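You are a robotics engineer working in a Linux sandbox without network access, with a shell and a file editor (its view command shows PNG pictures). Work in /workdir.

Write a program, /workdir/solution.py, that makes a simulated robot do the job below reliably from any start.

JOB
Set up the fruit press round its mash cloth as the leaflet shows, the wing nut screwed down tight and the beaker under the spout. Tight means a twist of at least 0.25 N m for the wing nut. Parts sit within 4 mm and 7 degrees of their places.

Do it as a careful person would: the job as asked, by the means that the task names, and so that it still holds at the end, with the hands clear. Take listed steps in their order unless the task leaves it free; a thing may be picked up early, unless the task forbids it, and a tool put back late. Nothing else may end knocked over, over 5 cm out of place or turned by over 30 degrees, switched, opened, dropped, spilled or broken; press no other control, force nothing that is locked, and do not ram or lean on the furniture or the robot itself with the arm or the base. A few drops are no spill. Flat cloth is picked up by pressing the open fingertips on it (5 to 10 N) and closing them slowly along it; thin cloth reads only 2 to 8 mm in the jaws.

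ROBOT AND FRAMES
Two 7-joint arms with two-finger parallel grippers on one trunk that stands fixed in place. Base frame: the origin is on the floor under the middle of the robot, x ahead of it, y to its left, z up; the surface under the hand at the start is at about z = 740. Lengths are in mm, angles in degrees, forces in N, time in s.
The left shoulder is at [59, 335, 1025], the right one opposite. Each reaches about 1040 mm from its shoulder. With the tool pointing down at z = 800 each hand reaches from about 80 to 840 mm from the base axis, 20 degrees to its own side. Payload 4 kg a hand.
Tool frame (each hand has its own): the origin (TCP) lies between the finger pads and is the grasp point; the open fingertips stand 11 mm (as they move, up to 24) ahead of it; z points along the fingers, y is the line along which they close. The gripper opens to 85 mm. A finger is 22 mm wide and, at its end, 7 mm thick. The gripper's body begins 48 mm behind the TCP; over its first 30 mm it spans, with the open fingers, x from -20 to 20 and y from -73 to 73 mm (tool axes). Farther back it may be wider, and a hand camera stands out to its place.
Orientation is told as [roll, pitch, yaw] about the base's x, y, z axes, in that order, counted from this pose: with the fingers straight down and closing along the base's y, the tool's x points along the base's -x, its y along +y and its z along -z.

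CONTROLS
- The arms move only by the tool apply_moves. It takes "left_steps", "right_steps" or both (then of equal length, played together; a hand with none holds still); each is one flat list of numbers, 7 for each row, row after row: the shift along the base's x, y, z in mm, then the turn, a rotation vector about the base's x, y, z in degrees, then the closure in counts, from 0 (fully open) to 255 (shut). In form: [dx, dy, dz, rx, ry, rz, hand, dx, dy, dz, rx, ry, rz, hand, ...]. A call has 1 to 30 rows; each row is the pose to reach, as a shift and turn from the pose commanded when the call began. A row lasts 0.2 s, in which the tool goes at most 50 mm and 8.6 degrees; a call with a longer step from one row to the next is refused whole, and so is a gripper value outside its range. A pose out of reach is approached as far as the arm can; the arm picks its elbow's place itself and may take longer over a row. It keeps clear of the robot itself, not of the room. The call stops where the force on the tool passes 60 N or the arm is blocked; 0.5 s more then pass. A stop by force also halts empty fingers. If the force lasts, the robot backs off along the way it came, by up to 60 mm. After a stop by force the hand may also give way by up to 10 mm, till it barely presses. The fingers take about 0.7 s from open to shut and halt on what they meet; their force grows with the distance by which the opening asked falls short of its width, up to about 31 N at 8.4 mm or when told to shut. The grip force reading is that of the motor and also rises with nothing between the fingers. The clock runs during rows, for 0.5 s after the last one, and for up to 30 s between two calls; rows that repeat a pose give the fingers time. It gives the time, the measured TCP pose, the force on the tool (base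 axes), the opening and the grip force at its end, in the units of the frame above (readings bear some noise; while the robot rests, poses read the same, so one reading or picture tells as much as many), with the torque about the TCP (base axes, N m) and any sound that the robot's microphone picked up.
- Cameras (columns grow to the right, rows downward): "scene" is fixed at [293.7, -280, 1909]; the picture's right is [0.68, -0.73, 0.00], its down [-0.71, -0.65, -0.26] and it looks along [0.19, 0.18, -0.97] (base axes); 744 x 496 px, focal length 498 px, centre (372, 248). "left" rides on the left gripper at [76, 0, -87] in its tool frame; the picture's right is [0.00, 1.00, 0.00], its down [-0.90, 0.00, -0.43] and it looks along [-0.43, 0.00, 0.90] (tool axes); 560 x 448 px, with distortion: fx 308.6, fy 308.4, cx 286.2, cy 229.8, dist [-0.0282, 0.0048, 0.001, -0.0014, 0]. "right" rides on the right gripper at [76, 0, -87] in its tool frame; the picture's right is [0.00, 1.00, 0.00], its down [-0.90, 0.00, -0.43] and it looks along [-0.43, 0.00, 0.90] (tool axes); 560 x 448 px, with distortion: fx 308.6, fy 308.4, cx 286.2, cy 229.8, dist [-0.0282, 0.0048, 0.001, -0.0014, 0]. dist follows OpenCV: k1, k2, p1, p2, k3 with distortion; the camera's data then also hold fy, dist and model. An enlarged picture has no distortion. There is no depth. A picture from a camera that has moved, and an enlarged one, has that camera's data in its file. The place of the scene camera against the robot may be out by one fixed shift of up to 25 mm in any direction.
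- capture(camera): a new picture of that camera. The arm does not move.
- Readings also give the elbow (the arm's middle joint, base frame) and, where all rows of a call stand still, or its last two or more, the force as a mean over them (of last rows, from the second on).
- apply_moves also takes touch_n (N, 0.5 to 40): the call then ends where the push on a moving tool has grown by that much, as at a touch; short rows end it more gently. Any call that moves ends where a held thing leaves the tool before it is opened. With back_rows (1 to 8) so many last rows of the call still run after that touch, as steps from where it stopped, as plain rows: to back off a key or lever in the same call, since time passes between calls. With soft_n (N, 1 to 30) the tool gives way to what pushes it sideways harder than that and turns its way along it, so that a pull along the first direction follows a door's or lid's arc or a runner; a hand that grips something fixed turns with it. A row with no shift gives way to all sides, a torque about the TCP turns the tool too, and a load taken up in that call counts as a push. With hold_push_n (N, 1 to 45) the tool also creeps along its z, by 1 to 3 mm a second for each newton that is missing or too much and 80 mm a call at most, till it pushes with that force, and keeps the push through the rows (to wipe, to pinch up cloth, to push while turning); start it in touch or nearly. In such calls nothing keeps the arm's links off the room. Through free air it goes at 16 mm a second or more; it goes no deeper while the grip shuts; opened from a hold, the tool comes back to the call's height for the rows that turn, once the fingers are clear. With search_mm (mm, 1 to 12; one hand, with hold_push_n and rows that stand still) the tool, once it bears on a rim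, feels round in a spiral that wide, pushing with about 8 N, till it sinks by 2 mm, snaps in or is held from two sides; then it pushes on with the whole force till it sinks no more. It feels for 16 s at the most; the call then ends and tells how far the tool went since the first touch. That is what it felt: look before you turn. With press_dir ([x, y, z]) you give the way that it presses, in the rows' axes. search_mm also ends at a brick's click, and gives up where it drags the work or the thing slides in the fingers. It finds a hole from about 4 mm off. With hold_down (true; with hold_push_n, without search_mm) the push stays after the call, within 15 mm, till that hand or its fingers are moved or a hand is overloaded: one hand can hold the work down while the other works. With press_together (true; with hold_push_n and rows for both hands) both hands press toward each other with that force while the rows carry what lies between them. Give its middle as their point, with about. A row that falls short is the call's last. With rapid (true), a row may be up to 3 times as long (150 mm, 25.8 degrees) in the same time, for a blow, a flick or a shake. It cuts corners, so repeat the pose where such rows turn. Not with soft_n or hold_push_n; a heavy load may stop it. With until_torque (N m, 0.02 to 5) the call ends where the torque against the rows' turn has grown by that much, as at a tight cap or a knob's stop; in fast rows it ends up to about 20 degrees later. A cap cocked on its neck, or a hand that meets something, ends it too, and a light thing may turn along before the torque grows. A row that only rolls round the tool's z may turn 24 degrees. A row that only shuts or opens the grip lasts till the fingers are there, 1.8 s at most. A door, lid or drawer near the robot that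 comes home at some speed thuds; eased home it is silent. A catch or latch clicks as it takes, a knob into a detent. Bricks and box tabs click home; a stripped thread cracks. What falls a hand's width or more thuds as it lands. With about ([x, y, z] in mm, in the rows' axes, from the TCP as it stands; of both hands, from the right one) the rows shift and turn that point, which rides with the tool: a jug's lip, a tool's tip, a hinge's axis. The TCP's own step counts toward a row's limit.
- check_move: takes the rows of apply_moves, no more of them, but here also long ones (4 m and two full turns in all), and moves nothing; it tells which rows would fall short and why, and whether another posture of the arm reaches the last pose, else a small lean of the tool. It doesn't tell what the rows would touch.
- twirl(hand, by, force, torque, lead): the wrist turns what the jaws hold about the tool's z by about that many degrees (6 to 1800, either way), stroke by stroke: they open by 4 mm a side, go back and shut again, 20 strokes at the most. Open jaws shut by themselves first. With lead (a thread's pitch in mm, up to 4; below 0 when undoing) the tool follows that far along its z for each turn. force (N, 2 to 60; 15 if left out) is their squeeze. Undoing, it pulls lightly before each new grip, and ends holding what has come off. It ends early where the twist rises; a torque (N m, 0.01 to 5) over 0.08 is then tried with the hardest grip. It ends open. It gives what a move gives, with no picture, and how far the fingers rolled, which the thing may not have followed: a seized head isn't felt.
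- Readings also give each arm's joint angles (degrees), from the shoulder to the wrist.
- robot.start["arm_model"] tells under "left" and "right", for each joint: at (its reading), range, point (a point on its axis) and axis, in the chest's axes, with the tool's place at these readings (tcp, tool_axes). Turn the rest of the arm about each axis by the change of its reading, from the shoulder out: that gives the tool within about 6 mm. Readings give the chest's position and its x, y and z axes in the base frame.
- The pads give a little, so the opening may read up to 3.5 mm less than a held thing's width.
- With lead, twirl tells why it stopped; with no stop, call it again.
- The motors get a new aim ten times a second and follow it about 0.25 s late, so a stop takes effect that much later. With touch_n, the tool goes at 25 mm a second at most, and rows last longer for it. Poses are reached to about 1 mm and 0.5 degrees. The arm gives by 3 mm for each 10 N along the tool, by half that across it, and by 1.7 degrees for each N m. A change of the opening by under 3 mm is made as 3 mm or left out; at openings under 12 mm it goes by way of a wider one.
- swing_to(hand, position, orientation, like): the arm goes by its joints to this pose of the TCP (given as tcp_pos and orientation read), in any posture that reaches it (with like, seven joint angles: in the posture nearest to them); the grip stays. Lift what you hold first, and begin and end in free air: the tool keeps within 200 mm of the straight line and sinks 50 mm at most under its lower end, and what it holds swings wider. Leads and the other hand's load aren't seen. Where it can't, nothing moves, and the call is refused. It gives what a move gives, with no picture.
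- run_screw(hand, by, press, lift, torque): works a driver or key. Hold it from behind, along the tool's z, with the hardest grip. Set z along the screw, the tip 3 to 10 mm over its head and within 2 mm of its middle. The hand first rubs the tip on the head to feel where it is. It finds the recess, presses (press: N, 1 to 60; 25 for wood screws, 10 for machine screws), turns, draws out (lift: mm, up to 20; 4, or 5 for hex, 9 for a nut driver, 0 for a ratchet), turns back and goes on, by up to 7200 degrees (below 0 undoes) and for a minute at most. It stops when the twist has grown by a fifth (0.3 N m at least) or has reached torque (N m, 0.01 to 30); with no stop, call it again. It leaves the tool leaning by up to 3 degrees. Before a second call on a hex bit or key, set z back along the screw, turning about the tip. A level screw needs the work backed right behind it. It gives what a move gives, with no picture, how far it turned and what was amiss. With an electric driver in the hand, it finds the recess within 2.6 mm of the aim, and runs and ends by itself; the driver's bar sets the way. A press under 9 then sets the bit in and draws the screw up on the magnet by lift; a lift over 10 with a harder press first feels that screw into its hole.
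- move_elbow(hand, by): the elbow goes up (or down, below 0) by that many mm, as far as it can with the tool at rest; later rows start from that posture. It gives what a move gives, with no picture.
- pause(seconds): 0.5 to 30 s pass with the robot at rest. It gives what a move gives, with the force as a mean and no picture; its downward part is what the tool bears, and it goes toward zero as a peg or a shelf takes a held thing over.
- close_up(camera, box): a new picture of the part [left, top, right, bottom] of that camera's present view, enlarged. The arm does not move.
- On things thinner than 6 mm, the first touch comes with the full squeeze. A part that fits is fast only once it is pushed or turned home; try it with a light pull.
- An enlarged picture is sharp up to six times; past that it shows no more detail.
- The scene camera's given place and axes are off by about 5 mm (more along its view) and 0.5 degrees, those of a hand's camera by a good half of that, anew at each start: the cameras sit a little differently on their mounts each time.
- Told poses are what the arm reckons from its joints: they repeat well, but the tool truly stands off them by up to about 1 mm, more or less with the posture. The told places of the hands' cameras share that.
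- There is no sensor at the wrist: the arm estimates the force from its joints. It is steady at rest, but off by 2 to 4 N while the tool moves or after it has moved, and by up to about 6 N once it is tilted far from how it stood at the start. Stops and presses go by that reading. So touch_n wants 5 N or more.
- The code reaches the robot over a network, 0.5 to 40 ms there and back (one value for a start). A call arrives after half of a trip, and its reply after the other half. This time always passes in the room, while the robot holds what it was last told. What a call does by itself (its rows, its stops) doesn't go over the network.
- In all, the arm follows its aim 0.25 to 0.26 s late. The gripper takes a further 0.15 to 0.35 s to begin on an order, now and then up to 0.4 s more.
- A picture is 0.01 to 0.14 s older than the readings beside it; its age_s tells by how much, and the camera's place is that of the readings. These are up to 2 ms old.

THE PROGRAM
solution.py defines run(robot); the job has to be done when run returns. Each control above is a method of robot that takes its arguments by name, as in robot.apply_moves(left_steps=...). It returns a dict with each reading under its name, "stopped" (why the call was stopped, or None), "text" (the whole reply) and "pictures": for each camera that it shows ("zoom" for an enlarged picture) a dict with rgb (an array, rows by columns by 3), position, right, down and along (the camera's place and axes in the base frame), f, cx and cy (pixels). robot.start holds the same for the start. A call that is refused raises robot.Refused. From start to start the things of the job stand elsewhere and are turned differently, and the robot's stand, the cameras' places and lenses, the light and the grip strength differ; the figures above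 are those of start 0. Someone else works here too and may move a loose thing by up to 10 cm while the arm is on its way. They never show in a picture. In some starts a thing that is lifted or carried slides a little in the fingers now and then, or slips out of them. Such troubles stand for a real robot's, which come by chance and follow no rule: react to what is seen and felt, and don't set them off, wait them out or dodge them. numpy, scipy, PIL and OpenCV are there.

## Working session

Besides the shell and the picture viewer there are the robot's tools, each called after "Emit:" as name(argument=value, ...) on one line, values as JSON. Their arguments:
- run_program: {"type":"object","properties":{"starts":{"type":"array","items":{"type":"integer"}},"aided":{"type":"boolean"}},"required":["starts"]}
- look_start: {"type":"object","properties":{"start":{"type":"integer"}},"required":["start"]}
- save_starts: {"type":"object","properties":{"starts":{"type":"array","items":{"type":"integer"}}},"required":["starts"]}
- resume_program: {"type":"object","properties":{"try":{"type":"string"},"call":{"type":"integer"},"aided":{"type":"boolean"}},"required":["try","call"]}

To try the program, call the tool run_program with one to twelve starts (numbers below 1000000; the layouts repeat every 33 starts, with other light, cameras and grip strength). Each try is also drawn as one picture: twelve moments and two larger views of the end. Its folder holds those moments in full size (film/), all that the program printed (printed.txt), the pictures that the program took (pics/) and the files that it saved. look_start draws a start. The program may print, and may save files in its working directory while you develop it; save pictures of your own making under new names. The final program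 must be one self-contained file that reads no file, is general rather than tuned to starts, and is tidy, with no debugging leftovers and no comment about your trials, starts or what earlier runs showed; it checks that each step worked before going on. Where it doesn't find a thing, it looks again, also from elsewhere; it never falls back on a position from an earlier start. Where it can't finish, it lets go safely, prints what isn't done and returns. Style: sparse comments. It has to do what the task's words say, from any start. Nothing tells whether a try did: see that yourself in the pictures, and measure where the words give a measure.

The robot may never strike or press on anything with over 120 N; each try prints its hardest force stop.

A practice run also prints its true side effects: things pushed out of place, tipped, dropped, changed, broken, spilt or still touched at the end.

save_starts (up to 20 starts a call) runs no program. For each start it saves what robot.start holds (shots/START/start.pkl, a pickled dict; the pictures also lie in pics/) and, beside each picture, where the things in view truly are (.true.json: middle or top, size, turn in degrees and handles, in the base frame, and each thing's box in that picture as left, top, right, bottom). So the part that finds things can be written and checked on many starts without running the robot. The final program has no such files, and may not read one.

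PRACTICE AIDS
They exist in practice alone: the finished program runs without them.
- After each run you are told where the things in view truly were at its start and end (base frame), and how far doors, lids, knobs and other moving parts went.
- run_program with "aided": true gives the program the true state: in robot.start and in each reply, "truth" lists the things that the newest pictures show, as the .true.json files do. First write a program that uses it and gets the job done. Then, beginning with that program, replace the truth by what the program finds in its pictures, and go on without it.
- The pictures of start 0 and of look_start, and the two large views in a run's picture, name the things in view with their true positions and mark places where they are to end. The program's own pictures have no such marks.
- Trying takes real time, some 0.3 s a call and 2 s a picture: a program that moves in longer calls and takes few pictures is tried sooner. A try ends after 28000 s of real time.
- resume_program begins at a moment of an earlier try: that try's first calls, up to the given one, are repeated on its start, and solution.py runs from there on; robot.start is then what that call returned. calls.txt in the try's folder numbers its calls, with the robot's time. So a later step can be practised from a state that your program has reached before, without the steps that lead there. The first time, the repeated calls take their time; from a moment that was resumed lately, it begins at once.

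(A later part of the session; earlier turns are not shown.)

View /tmp/ends.png

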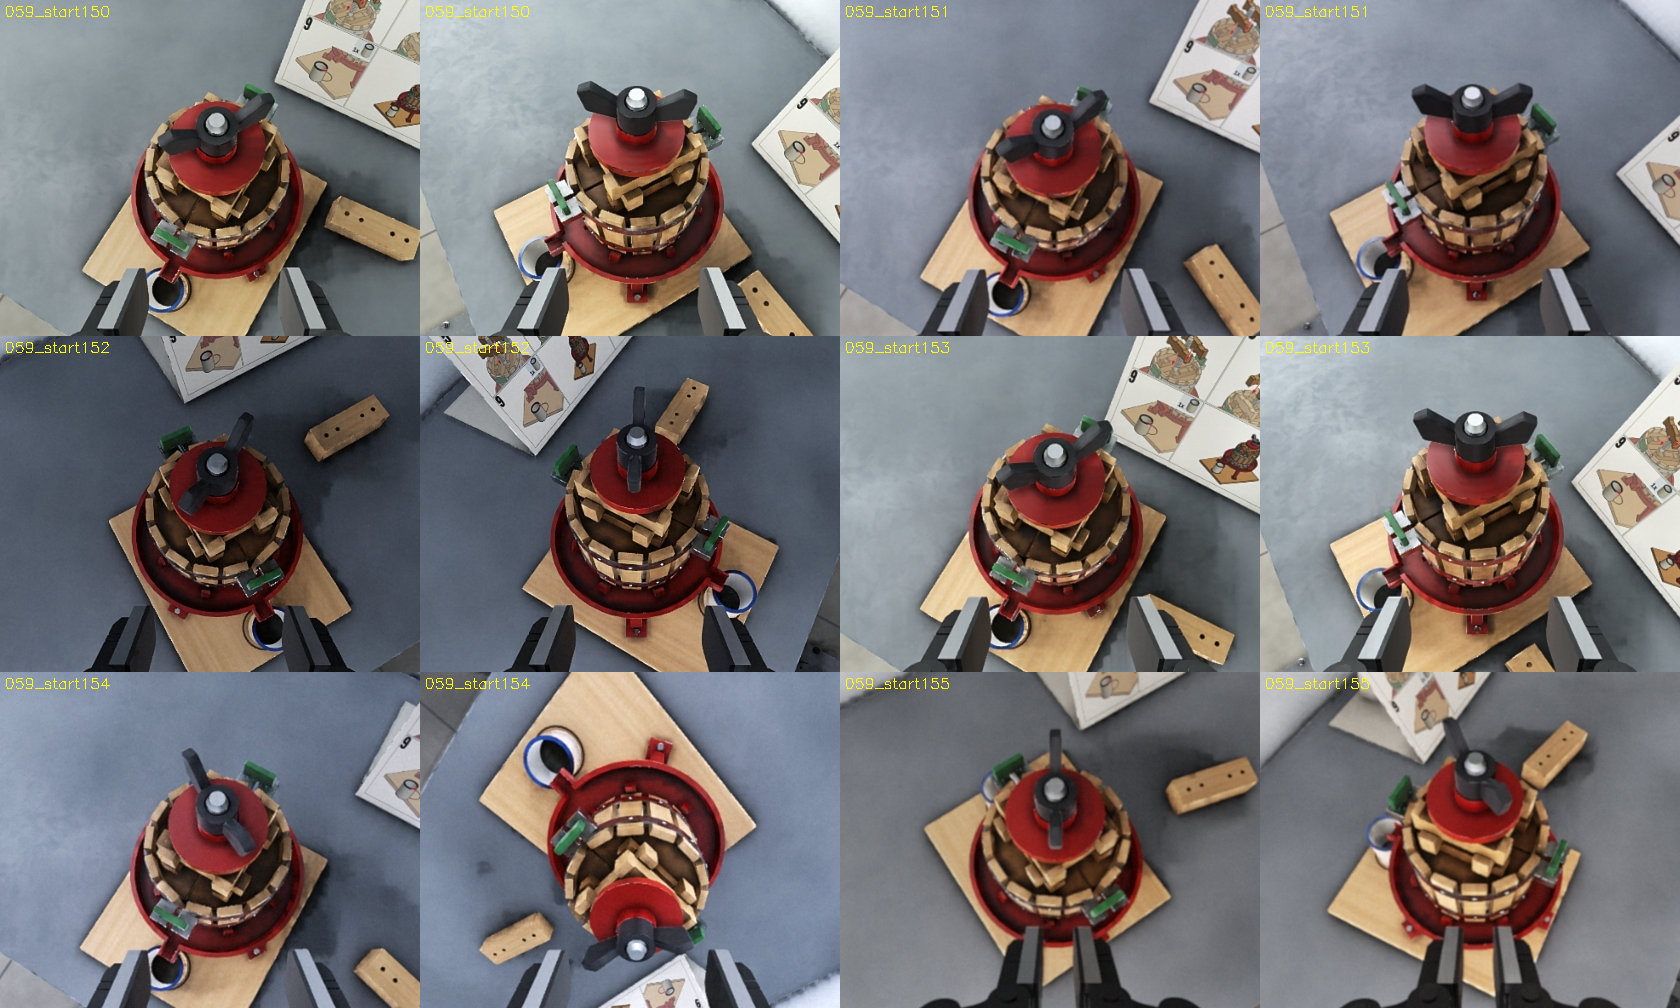

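```bash
cd /workdir && cat src/75_nut.py
```

```text
# ---------------------------------------------------------------- screwing the nut down

SPANNER_GAP = 48.0
LAST_ROLL = 105.0
TIGHT = 0.7  # N m, with room for the error of the reading
ON_SPINDLE = np.array([0.4, 0.4, 5.0, 0.3, 0.3, 8.0])


class Spanner:
    """The half-open fingers astride the nut's hub: rolled about the tool's axis, they push on both wings."""

    def __init__(self, side, axis, lean):
        self.side, self.lean = side, lean
        self.lift = 40 + 0.6 * lean
        self.level = tool_pose(axis + (NUT_SEAT + 12) * UP, bearing(side, axis) + 180, lean)
        self.level = self.level @ shift(z=6 - fingertip(SPANNER_GAP))
        worst = strain(side, np.array([self.pose(0), self.pose(0, True)])).max()
        self.cost = (lean / 20) ** 2 + 2 * worst ** 2 + 10 * max(worst - 0.9, 0)

    def pose(self, roll, lifted=False):
        return raised(self.level @ turn(z=roll), self.lift * lifted)

    def rolls(self, start, end, step, lifted=False):
        return [self.pose(roll, lifted) for roll in np.linspace(start, end, int(abs(end - start) / step) + 2)]

    def meets_wings(self, nut):
        """The roll, early in the wrist's range, at which the fingers come to the wings."""
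        return wrap(heading(self.level) - heading(nut.pose) + 57 + 10, 180) - 10


class Fitter(Handler):
    def locate_nut(self, arm, nut):
        """Fits the nut's turn and height on the spindle to a fresh view; tells the height."""
        views = [arm.look()]
        self.check_assembly(views, nut)
        screens, foot = screens_of(self.things, nut), self.base.pose
        poses = [foot @ shift(z=NUT_SEAT + z) @ turn(z=yaw) for z in (0, 4, 8, 12) for yaw in range(0, 180, 5)]
        nut.pose = sweep(views, nut.shape, poses, np.eye(3)[:2], 0, 1.5, screens)
        fit = settle(views, nut, screens, ON_SPINDLE, 2.0)
        sketch(views, self.assembly + [nut], "nut")  # dev
        note(f"  nut at {(inverse(foot) @ nut.pose)[:3, 3]} yaw {heading(nut.pose):.0f} e{fit:.2f}")  # dev
        if fit < 0.3:
            raise Setback("the wing nut is not on the spindle")
        return nut.pose[2, 3] - TABLE

    def choose_spanner(self):
        return min((Spanner(side, self.base.pose[:3, 3], lean) for side in self.arms for lean in range(0, 29, 2)),
                   key=lambda spanner: spanner.cost + 0.2 * self.arms[spanner.side].parked)

    def stroke(self, arm, spanner, start, stride, twists):
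        """One stroke from above the nut and back; tells whether the nut is tight, and the roll reached."""
        if arm.glide(spanner.pose(start), 5, touch=8):
            arm.glide(spanner.pose(start, True), 8)
            raise Setback("the fingers landed on the wing nut")
        roll, wary, twist = start, 0, 0.0
        while roll < LAST_ROLL - 3 and twist < TIGHT:
            goal = roll + 5 if wary else min(roll + stride, LAST_ROLL)
            rolls = spanner.rolls(roll, goal, 8 + stride / 18)
            stopped = arm.play(rolls[-1:]) if wary else arm.play(rolls, until_torque=0.5)
            if stopped and "torque grew" not in stopped:
                raise Setback(f"the hand was stopped at the wing nut: {stopped}")
            roll = (roll + goal) / 2 + heading(inverse(spanner.pose((roll + goal) / 2)) @ arm.aim)
            twists.append(arm.reading("wrist_torque")[2])
            twist = twists[-1] - np.median(twists)
            wary = 6 if stopped or twist > 0.3 else max(wary - 1, 0)
            if wary:  # dev
                note(f"   roll {roll:.0f} {(stopped or '')[:18]} twist {twist:.2f} F {arm.force} gap {arm.gap} lag {difference(arm.aim, arm.pose)}")  # dev
        note(f"  stroke {start:.0f}..{roll:.0f} {np.array(twists[-9:])} {self.rig.readings['clock']}")  # dev
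        tight = twist >= TIGHT
        back = spanner.rolls(roll, roll - (45 if tight else 25), 7)
        if arm.play(back + [raised(back[-1], spanner.lift * share) for share in (0.2, 0.6, 1, 1)]):
            raise Setback("the hand was caught at the wing nut")
        return tight, roll

    def screw_down(self, nut):
        """Turns the nut until it is tight, or no longer comes down; tells whether it is tight."""
        spanner = self.choose_spanner()
        arm = self.arms[spanner.side]
        self.focus = arm, nut.pose[:3, 3]
        note(f"=== screw {arm.name} lean {spanner.lean} cost {spanner.cost:.2f}")  # dev
        arm.ask_gap(SPANNER_GAP)
        self.travel(arm, spanner.pose(spanner.meets_wings(nut) - 35, True))
        height, twists = self.locate_nut(arm, nut), [0.0]
        spanner = Spanner(arm.side, self.base.pose[:3, 3], spanner.lean)
        start = spanner.meets_wings(nut) - 35
        arm.glide(spanner.pose(start, True), 8)
        for count in range(24):
            near_seat = height - count % 4 < NUT_SEAT + 3.5
            tight, roll = self.stroke(arm, spanner, start, 24 if near_seat else 220, twists)
            if tight or count % 4 == 3:
                before, height = height, self.locate_nut(arm, nut)
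                if tight or height > before - 1.5:
                    return tight and height < NUT_SEAT + 4
            start = roll - 215
            if arm.play(spanner.rolls(roll - 25, start, 22, True)):
                raise Setback("the hand was stopped over the wing nut")
        return False
```

```bash
cd /workdir && cat src/45_places.py | head -90; ls runs/059_start153/pics | head -30; ls runs/059_start153/film; sed -n 1,60p dev/measure.py
```

```text
# ---------------------------------------------------------------- the leaflet's places, in the base's frame

class Place:
    """A part's pose in the press, its possible ways there through the air, and its way on while it slides in."""

    def __init__(self, name, kind, pose, ways_in, entry=((0, 0, 0),)):
        self.name, self.kind, self.pose = name, kind, pose
        self.ways_in, self.entry = np.array(ways_in, float), np.array(entry, float)

    def spots(self, press):
        turns = [turn(z=yaw) for yaw in range(0, 360, 15)] if self.kind is NUT else likenesses(self.kind)
        poses, axes = press.pose @ self.pose @ np.array(turns), press.pose[:3, :3].T
        return [Spot(poses, way_in @ axes, self.entry @ axes, self, press) for way_in in self.ways_in]


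def pair(name, kind, pose, ways_in, entry=((0, 0, 0),)):
    """Two places opposite each other."""
    return [Place(name, kind, T @ pose, apply(T, ways_in), apply(T, entry)) for T in (turn(z=0), turn(z=180))]


LAYER = CLOTH_TOP + BATTEN_TOP - 6
NUT_SEAT = LAYER + 54
STEPS = [
    pair("basket half", BASKET, shift(z=TRAY_FLOOR),
         [[(out + 4, 0, 50), (out, 0, 22), (2.5, 0, 19)] for out in (30, 12)],
         [(2.5, 0, 9), (0.5, 0, 4), (0.3, 0, 0)]),
    pair("staple", STAPLE, shift(0, LUG_HOLE[1], TRAY_FLOOR + LUG_TOP),
         [[(0, out, 55), (0, 0, 27)] for out in (8, 0)]),
    pair("half board", BOARD, shift(z=CLOTH_TOP),
         [[(out + 3, 0, 47), (out, 0, 30), (0.3, 0, 27)] for out in (25, 12)],
         [(0.3, 0, 20), (1.2, 0, 16), (1.2, 0, 7), (0.5, 0, 2)]),
    pair("lower block", BLOCK, shift(0, NOTCH, LAYER),
         [[(0, out, 35), (0, 0, 11)] for out in (16, 4)]),
    pair("upper block", BLOCK, shift(NOTCH, 0, LAYER + 14) @ turn(z=90),
         [[(out, 0, 35), (0, 0, 11)] for out in (16, 4)]),
    [Place("pressure plate", PLATE, shift(z=LAYER + 34), [[(0, 0, 62), (0, 0, 47)]])],
    [Place("wing nut", NUT, shift(z=SPINDLE_TOP - 12.5), [[(0, 0, 33), (0, 0, 18)]])],
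    [Place("beaker", BEAKER, shift(*BEAKER_SPOT),
           [[(x, y, 32), (x, y, 6), (0, 0, 5)] for x, y in ((0, -19), (36, -4), (-36, -4))])]]


def misfit(place, pose):
    """How far, in mm and degrees, a part with this pose in the base's frame is from its place."""
    middle = shift(*place.kind.shape.middle)
    steps = np.array([difference(place.pose @ same @ middle, pose @ middle) for same in likenesses(place.kind)])
    if place.kind in (PLATE, NUT, BEAKER):
        steps = np.array([[*steps[0, :3], tilt(pose), 0, 0]])
    if place.kind is NUT:
        steps[:, 2] -= steps[:, 2].clip(NUT_SEAT - place.pose[2, 3], 0)
    return min(np.linalg.norm(steps.reshape(-1, 2, 3), axis=2), key=sum)


000_left.json
000_left.png
000_right.json
000_right.png
000_scene.json
000_scene.png
004_left.json
004_left.png
007_left.json
007_left.png
010_left.json
010_left.png
012_left.json
012_left.png
016_right.json
016_right.png
019_right.json
019_right.png
021_right.json
021_right.png
023_right.json
023_right.png
026_right.json
026_right.png
028_right.json
028_right.png
032_right.json
032_right.png
036_left.json
036_left.png
00_0s.png
01_30s.png
02_59s.png
03_112s.png
04_169s.png
05_217s.png
06_271s.png
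07_378s.png
08_484s.png
09_672s.png
10_831s.png
11_996s.png
import re,sys,numpy as np
for line in sys.stdin:
    if 'at the end' not in line: continue
    it=[(n.strip(),np.array([float(x),float(y),float(z)]),float(a)) for n,x,y,z,a in re.findall(r'(?:: |; )([a-z ]+) middle \[([-\d.]+), ([-\d.]+), ([-\d.]+)\], turned ([-\d.]+)',line)]
    b=[i for i in it if i[0]=='press base'][0]; a=np.radians(b[2]); R=np.array([[np.cos(a),np.sin(a)],[-np.sin(a),np.cos(a)]])
    ideal={'basket half':([(33,0,864),(-33,0,864)],180),'locking staple':([(0,76,899),(0,-76,899)],180),'half board':([(28,0,901),(-28,0,901)],180),
      'notched block':([(0,24,918),(0,-24,918),(24,0,932),(-24,0,932)],90),'pressure plate':([(0,0,952)],0),'wing nut':([(0,0,977)],0),'juice beaker':([(0,-126,780)],0)}
    worst=(0,''),(0,''); n=0
    for name,p,yaw in it:
        if name in ideal:
            q=np.r_[R@(p-b[1])[:2]-[0,27.5],p[2]]; d=min(np.linalg.norm(q-np.array(t)) for t in ideal[name][0]); per=ideal[name][1]
            ang=abs((yaw-b[2]+per/2)%per-per/2) if per else 0; worst=max(worst[0],(round(d,1),name)),max(worst[1],(ang,name)); n+=1
    print(n,'parts; worst',worst)
```

View /workdir/runs/059_start153/film.png

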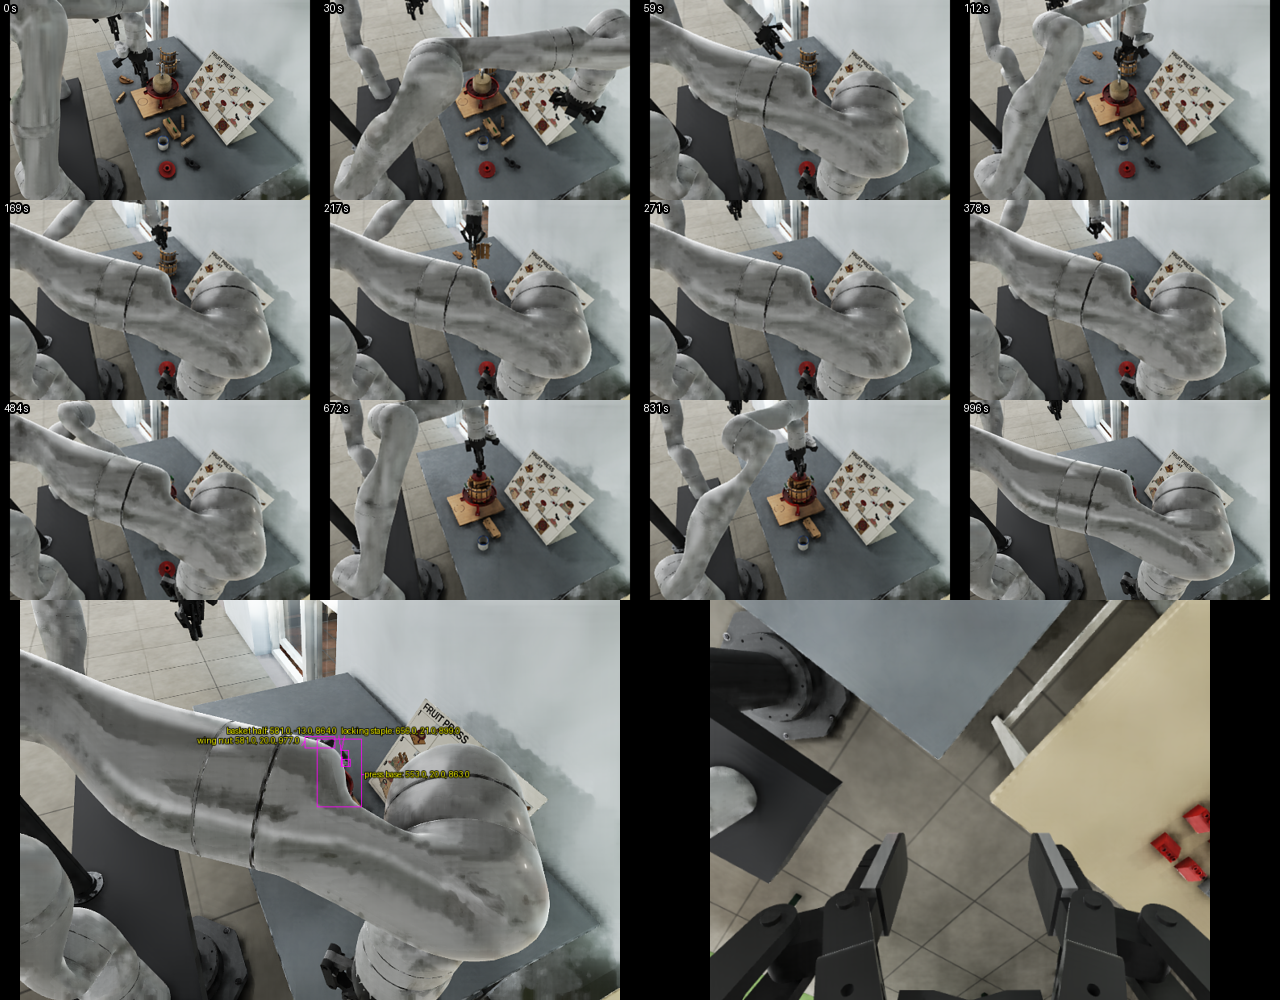

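```bash
cd /workdir && cat > /tmp/ends.txt <<'E'
144 truly, at the end (base frame, mm): press base middle [566.0, -26.0, 863.0], turned -85.0 degrees; basket half middle [597.0, -56.0, 864.0], turned -84.0 degrees; locking staple middle [519.0, -30.0, 899.0], turned -85.0 degrees; basket half middle [591.0, 9.0, 864.0], turned 95.0 degrees; locking staple middle [669.0, -15.0, 899.0], turned -86.0 degrees; half board middle [591.0, 5.0, 901.0], turned 96.0 degrees; half board middle [597.0, -51.0, 901.0], turned -84.0 degrees; notched block middle [618.0, -21.0, 918.0], turned -85.0 degrees; notched block middle [596.0, -47.0, 932.0], turned -174.0 degrees; notched block middle [570.0, -25.0, 918.0], turned 96.0 degrees; notched block middle [592.0, 1.0, 932.0], turned 6.0 degrees; pressure plate middle [595.0, -24.0, 952.0], turned 55.0 degrees; juice beaker middle [469.0, -35.0, 780.0], turned -177.0 degrees; wing nut middle [594.0, -23.0, 977.0], turned 143.0 degrees
145 truly, at the end (base frame, mm): press base middle [628.0, -22.0, 863.0], turned -93.0 degrees; basket half middle [654.0, -56.0, 864.0], turned -93.0 degrees; locking staple middle [732.0, -26.0, 899.0], turned -93.0 degrees; basket half middle [657.0, 9.0, 864.0], turned 87.0 degrees; locking staple middle [580.0, -19.0, 899.0], turned -92.0 degrees; half board middle [657.0, 5.0, 901.0], turned 87.0 degrees; half board middle [654.0, -51.0, 901.0], turned -93.0 degrees; notched block middle [631.0, -22.0, 918.0], turned 87.0 degrees; notched block middle [654.0, -47.0, 932.0], turned 177.0 degrees; notched block middle [680.0, -24.0, 918.0], turned 87.0 degrees; notched block middle [657.0, 1.0, 932.0], turned -3.0 degrees; pressure plate middle [655.0, -23.0, 952.0], turned 140.0 degrees; juice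 beaker middle [530.0, -16.0, 780.0], turned 94.0 degrees; wing nut middle [655.0, -23.0, 977.0], turned 147.0 degrees
146 truly, at the end (base frame, mm): press base middle [603.0, 80.0, 863.0], turned -90.0 degrees; basket half middle [630.0, 112.0, 864.0], turned 90.0 degrees; locking staple middle [705.0, 80.0, 899.0], turned -88.0 degrees; basket half middle [630.0, 47.0, 864.0], turned -90.0 degrees; locking staple middle [554.0, 80.0, 899.0], turned -89.0 degrees; half board middle [630.0, 52.0, 901.0], turned -90.0 degrees; half board middle [630.0, 108.0, 901.0], turned 90.0 degrees; notched block middle [606.0, 79.0, 918.0], turned 90.0 degrees; notched block middle [630.0, 56.0, 932.0], turned 0.0 degrees; notched block middle [630.0, 104.0, 932.0], turned 0.0 degrees; notched block middle [655.0, 80.0, 918.0], turned -90.0 degrees; pressure plate middle [630.0, 81.0, 951.0], turned -42.0 degrees; juice beaker middle [502.0, 81.0, 780.0], turned -97.0 degrees; wing nut middle [630.0, 80.0, 976.0], turned -14.0 degrees
147 truly, at the end (base frame, mm): press base middle [630.0, 71.0, 863.0], turned -96.0 degrees; basket half middle [654.0, 35.0, 864.0], turned -96.0 degrees; locking staple middle [732.0, 59.0, 899.0], turned -96.0 degrees; basket half middle [662.0, 100.0, 864.0], turned 83.0 degrees; locking staple middle [581.0, 77.0, 899.0], turned -96.0 degrees; half board middle [654.0, 41.0, 901.0], turned -96.0 degrees; half board middle [660.0, 96.0, 901.0], turned 84.0 degrees; notched block middle [659.0, 93.0, 932.0], turned 174.0 degrees; notched block middle [632.0, 71.0, 918.0], turned 84.0 degrees; notched block middle [680.0, 67.0, 918.0], turned 84.0 degrees; notched block middle [655.0, 45.0, 932.0], turned 175.0 degrees; pressure plate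 middle [657.0, 69.0, 952.0], turned -112.0 degrees; juice beaker middle [531.0, 82.0, 780.0], turned 137.0 degrees; wing nut middle [657.0, 68.0, 977.0], turned -21.0 degrees
148 truly, at the end (base frame, mm): press base middle [627.0, -107.0, 863.0], turned -82.0 degrees; basket half middle [650.0, -71.0, 864.0], turned 98.0 degrees; locking staple middle [580.0, -115.0, 899.0], turned -83.0 degrees; basket half middle [659.0, -136.0, 864.0], turned -82.0 degrees; locking staple middle [730.0, -93.0, 899.0], turned -83.0 degrees; half board middle [650.0, -76.0, 901.0], turned 98.0 degrees; half board middle [659.0, -131.0, 901.0], turned -82.0 degrees; notched block middle [658.0, -128.0, 932.0], turned -171.0 degrees; notched block middle [679.0, -101.0, 918.0], turned -81.0 degrees; notched block middle [631.0, -108.0, 918.0], turned -81.0 degrees; notched block middle [651.0, -80.0, 932.0], turned -171.0 degrees; pressure plate middle [655.0, -104.0, 952.0], turned 55.0 degrees; juice beaker middle [530.0, -120.0, 780.0], turned -113.0 degrees; wing nut middle [655.0, -103.0, 977.0], turned 164.0 degrees
149 truly, at the end (base frame, mm): press base middle [635.0, 33.0, 863.0], turned -93.0 degrees; basket half middle [662.0, -1.0, 864.0], turned -92.0 degrees; locking staple middle [739.0, 29.0, 899.0], turned -93.0 degrees; basket half middle [664.0, 64.0, 864.0], turned 88.0 degrees; locking staple middle [587.0, 36.0, 899.0], turned -93.0 degrees; half board middle [664.0, 60.0, 901.0], turned 87.0 degrees; half board middle [662.0, 4.0, 901.0], turned -93.0 degrees; notched block middle [687.0, 31.0, 918.0], turned 87.0 degrees; notched block middle [662.0, 8.0, 932.0], turned 177.0 degrees; notched block middle [664.0, 55.0, 932.0], turned 177.0 degrees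; notched block middle [639.0, 33.0, 918.0], turned 88.0 degrees; pressure plate middle [663.0, 32.0, 952.0], turned 172.0 degrees; juice beaker middle [538.0, 37.0, 780.0], turned 81.0 degrees; wing nut middle [663.0, 32.0, 977.0], turned -36.0 degrees
150 truly, at the end (base frame, mm): press base middle [602.0, -20.0, 863.0], turned -90.0 degrees; basket half middle [631.0, 13.0, 864.0], turned 90.0 degrees; locking staple middle [707.0, -20.0, 899.0], turned -90.0 degrees; basket half middle [630.0, -52.0, 864.0], turned -90.0 degrees; locking staple middle [554.0, -20.0, 899.0], turned -90.0 degrees; half board middle [631.0, 8.0, 901.0], turned 90.0 degrees; half board middle [630.0, -48.0, 901.0], turned -90.0 degrees; notched block middle [630.0, -45.0, 932.0], turned -1.0 degrees; notched block middle [606.0, -20.0, 918.0], turned -91.0 degrees; notched block middle [630.0, 4.0, 932.0], turned 180.0 degrees; notched block middle [654.0, -20.0, 918.0], turned -90.0 degrees; pressure plate middle [630.0, -20.0, 952.0], turned -149.0 degrees; juice beaker middle [504.0, -20.0, 780.0], turned 29.0 degrees; wing nut middle [630.0, -20.0, 977.0], turned 144.0 degrees
151 truly, at the end (base frame, mm): press base middle [536.0, 29.0, 863.0], turned -88.0 degrees; basket half middle [562.0, 62.0, 864.0], turned 92.0 degrees; locking staple middle [640.0, 32.0, 899.0], turned -85.0 degrees; basket half middle [566.0, -4.0, 864.0], turned -88.0 degrees; locking staple middle [489.0, 26.0, 899.0], turned 94.0 degrees; half board middle [565.0, 1.0, 901.0], turned -89.0 degrees; half board middle [563.0, 58.0, 901.0], turned 92.0 degrees; notched block middle [565.0, 6.0, 932.0], turned -178.0 degrees; notched block middle [539.0, 29.0, 918.0], turned 92.0 degrees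; notched block middle [587.0, 30.0, 918.0], turned 92.0 degrees; notched block middle [563.0, 54.0, 932.0], turned -178.0 degrees; pressure plate middle [564.0, 30.0, 952.0], turned -93.0 degrees; juice beaker middle [438.0, 26.0, 780.0], turned -48.0 degrees; wing nut middle [564.0, 30.0, 977.0], turned -29.0 degrees
152 truly, at the end (base frame, mm): press base middle [552.0, 30.0, 863.0], turned -90.0 degrees; basket half middle [580.0, -4.0, 864.0], turned -89.0 degrees; locking staple middle [655.0, 31.0, 899.0], turned -93.0 degrees; basket half middle [580.0, 62.0, 864.0], turned 90.0 degrees; locking staple middle [503.0, 29.0, 899.0], turned -94.0 degrees; half board middle [579.0, 58.0, 901.0], turned 90.0 degrees; half board middle [579.0, 2.0, 901.0], turned -90.0 degrees; notched block middle [555.0, 29.0, 918.0], turned -90.0 degrees; notched block middle [579.0, 6.0, 932.0], turned -179.0 degrees; notched block middle [579.0, 54.0, 932.0], turned -179.0 degrees; notched block middle [603.0, 30.0, 918.0], turned 90.0 degrees; pressure plate middle [580.0, 30.0, 952.0], turned -25.0 degrees; juice beaker middle [452.0, 27.0, 780.0], turned 0.0 degrees; wing nut middle [580.0, 30.0, 977.0], turned 117.0 degrees
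153 truly, at the end (base frame, mm): press base middle [553.0, 20.0, 863.0], turned -89.0 degrees; basket half middle [580.0, 53.0, 864.0], turned 91.0 degrees; locking staple middle [656.0, 21.0, 899.0], turned -88.0 degrees; basket half middle [581.0, -13.0, 864.0], turned -89.0 degrees; locking staple middle [505.0, 19.0, 899.0], turned -88.0 degrees; half board middle [580.0, 48.0, 901.0], turned 91.0 degrees; half board middle [582.0, -8.0, 901.0], turned -89.0 degrees; notched block middle [605.0, 20.0, 918.0], turned 91.0 degrees; notched block middle [581.0, 44.0, 932.0], turned 1.0 degrees; notched block middle [557.0, 20.0, 918.0], turned 91.0 degrees; notched block middle [582.0, -4.0, 932.0], turned 1.0 degrees; pressure plate middle [581.0, 21.0, 952.0], turned -81.0 degrees; juice beaker middle [455.0, 19.0, 780.0], turned 34.0 degrees; wing nut middle [581.0, 20.0, 977.0], turned -33.0 degrees
154 truly, at the end (base frame, mm): press base middle [529.0, -64.0, 863.0], turned -91.0 degrees; basket half middle [557.0, -97.0, 864.0], turned -90.0 degrees; locking staple middle [481.0, -63.0, 899.0], turned -90.0 degrees; basket half middle [558.0, -31.0, 864.0], turned 89.0 degrees; locking staple middle [633.0, -64.0, 899.0], turned -91.0 degrees; half board middle [557.0, -36.0, 901.0], turned 89.0 degrees; half board middle [557.0, -92.0, 901.0], turned -91.0 degrees; notched block middle [581.0, -64.0, 918.0], turned 90.0 degrees; notched block middle [558.0, -89.0, 932.0], turned 179.0 degrees; notched block middle [534.0, -64.0, 918.0], turned 90.0 degrees; notched block middle [557.0, -41.0, 932.0], turned 180.0 degrees; pressure plate middle [557.0, -65.0, 952.0], turned -47.0 degrees; juice beaker middle [431.0, -62.0, 780.0], turned -48.0 degrees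; wing nut middle [557.0, -64.0, 977.0], turned 60.0 degrees
155 truly, at the end (base frame, mm): press base middle [642.0, 66.0, 863.0], turned 94.0 degrees; basket half middle [613.0, 97.0, 864.0], turned 93.0 degrees; locking staple middle [690.0, 69.0, 899.0], turned -87.0 degrees; basket half middle [617.0, 31.0, 864.0], turned -86.0 degrees; locking staple middle [539.0, 60.0, 899.0], turned -86.0 degrees; half board middle [613.0, 93.0, 901.0], turned 94.0 degrees; half board middle [617.0, 37.0, 901.0], turned -86.0 degrees; notched block middle [614.0, 89.0, 932.0], turned 3.0 degrees; notched block middle [617.0, 41.0, 932.0], turned 3.0 degrees; notched block middle [591.0, 63.0, 918.0], turned 93.0 degrees; notched block middle [639.0, 67.0, 918.0], turned 94.0 degrees; pressure plate middle [615.0, 65.0, 952.0], turned 171.0 degrees; juice beaker middle [739.0, 72.0, 780.0], turned -166.0 degrees; wing nut middle [615.0, 65.0, 977.0], turned -30.0 degrees
E
python dev/measure.py < /tmp/ends.txt; cmp solution.py runs/059_start155/solution.py && echo "solution.py is the validated file"; grep -n "#" solution.py | grep -v "^[0-9]*:# ---" ; grep -niE "start [0-9]|trial|debug|truth|pickle|open\(" solution.py
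```

```text
13 parts; worst ((np.float64(2.0), 'locking staple'), (1.0, 'notched block'))
13 parts; worst ((np.float64(1.6), 'locking staple'), (1.0, 'locking staple'))
13 parts; worst ((np.float64(2.7), 'juice beaker'), (2.0, 'locking staple'))
13 parts; worst ((np.float64(1.8), 'notched block'), (1.0, 'notched block'))
13 parts; worst ((np.float64(1.6), 'notched block'), (1.0, 'notched block'))
13 parts; worst ((np.float64(1.8), 'juice beaker'), (1.0, 'notched block'))
13 parts; worst ((np.float64(1.5), 'locking staple'), (1.0, 'notched block'))
13 parts; worst ((np.float64(2.0), 'locking staple'), (3.0, 'locking staple'))
13 parts; worst ((np.float64(3.4), 'juice beaker'), (4.0, 'locking staple'))
13 parts; worst ((np.float64(1.2), 'notched block'), (1.0, 'locking staple'))
13 parts; worst ((np.float64(2.0), 'notched block'), (1.0, 'notched block'))
13 parts; worst ((np.float64(1.5), 'notched block'), (1.0, 'notched block'))
solution.py is the validated file
18:FINE = 128  # lengths and tones that fill large arrays are kept as whole multiples of 1 / FINE
379:OTHER_ARM = np.array([80.0, -345.0])  # where it rises when it is parked, as the left arm has it
720:SURENESS = 0.1  # mm: one picture never places a thing better than this, however many edges it shows
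1605:TURNS_COUNT = np.array([1, 1, 1, 3, 3, 3])  # a degree weighs as much as 3 mm
1795:SLOT_DROP = 4.0  # a staple is let go this far above its block, to leave room for the fingers
2374:TIGHT = 0.7  # N m, with room for the error of the reading
```

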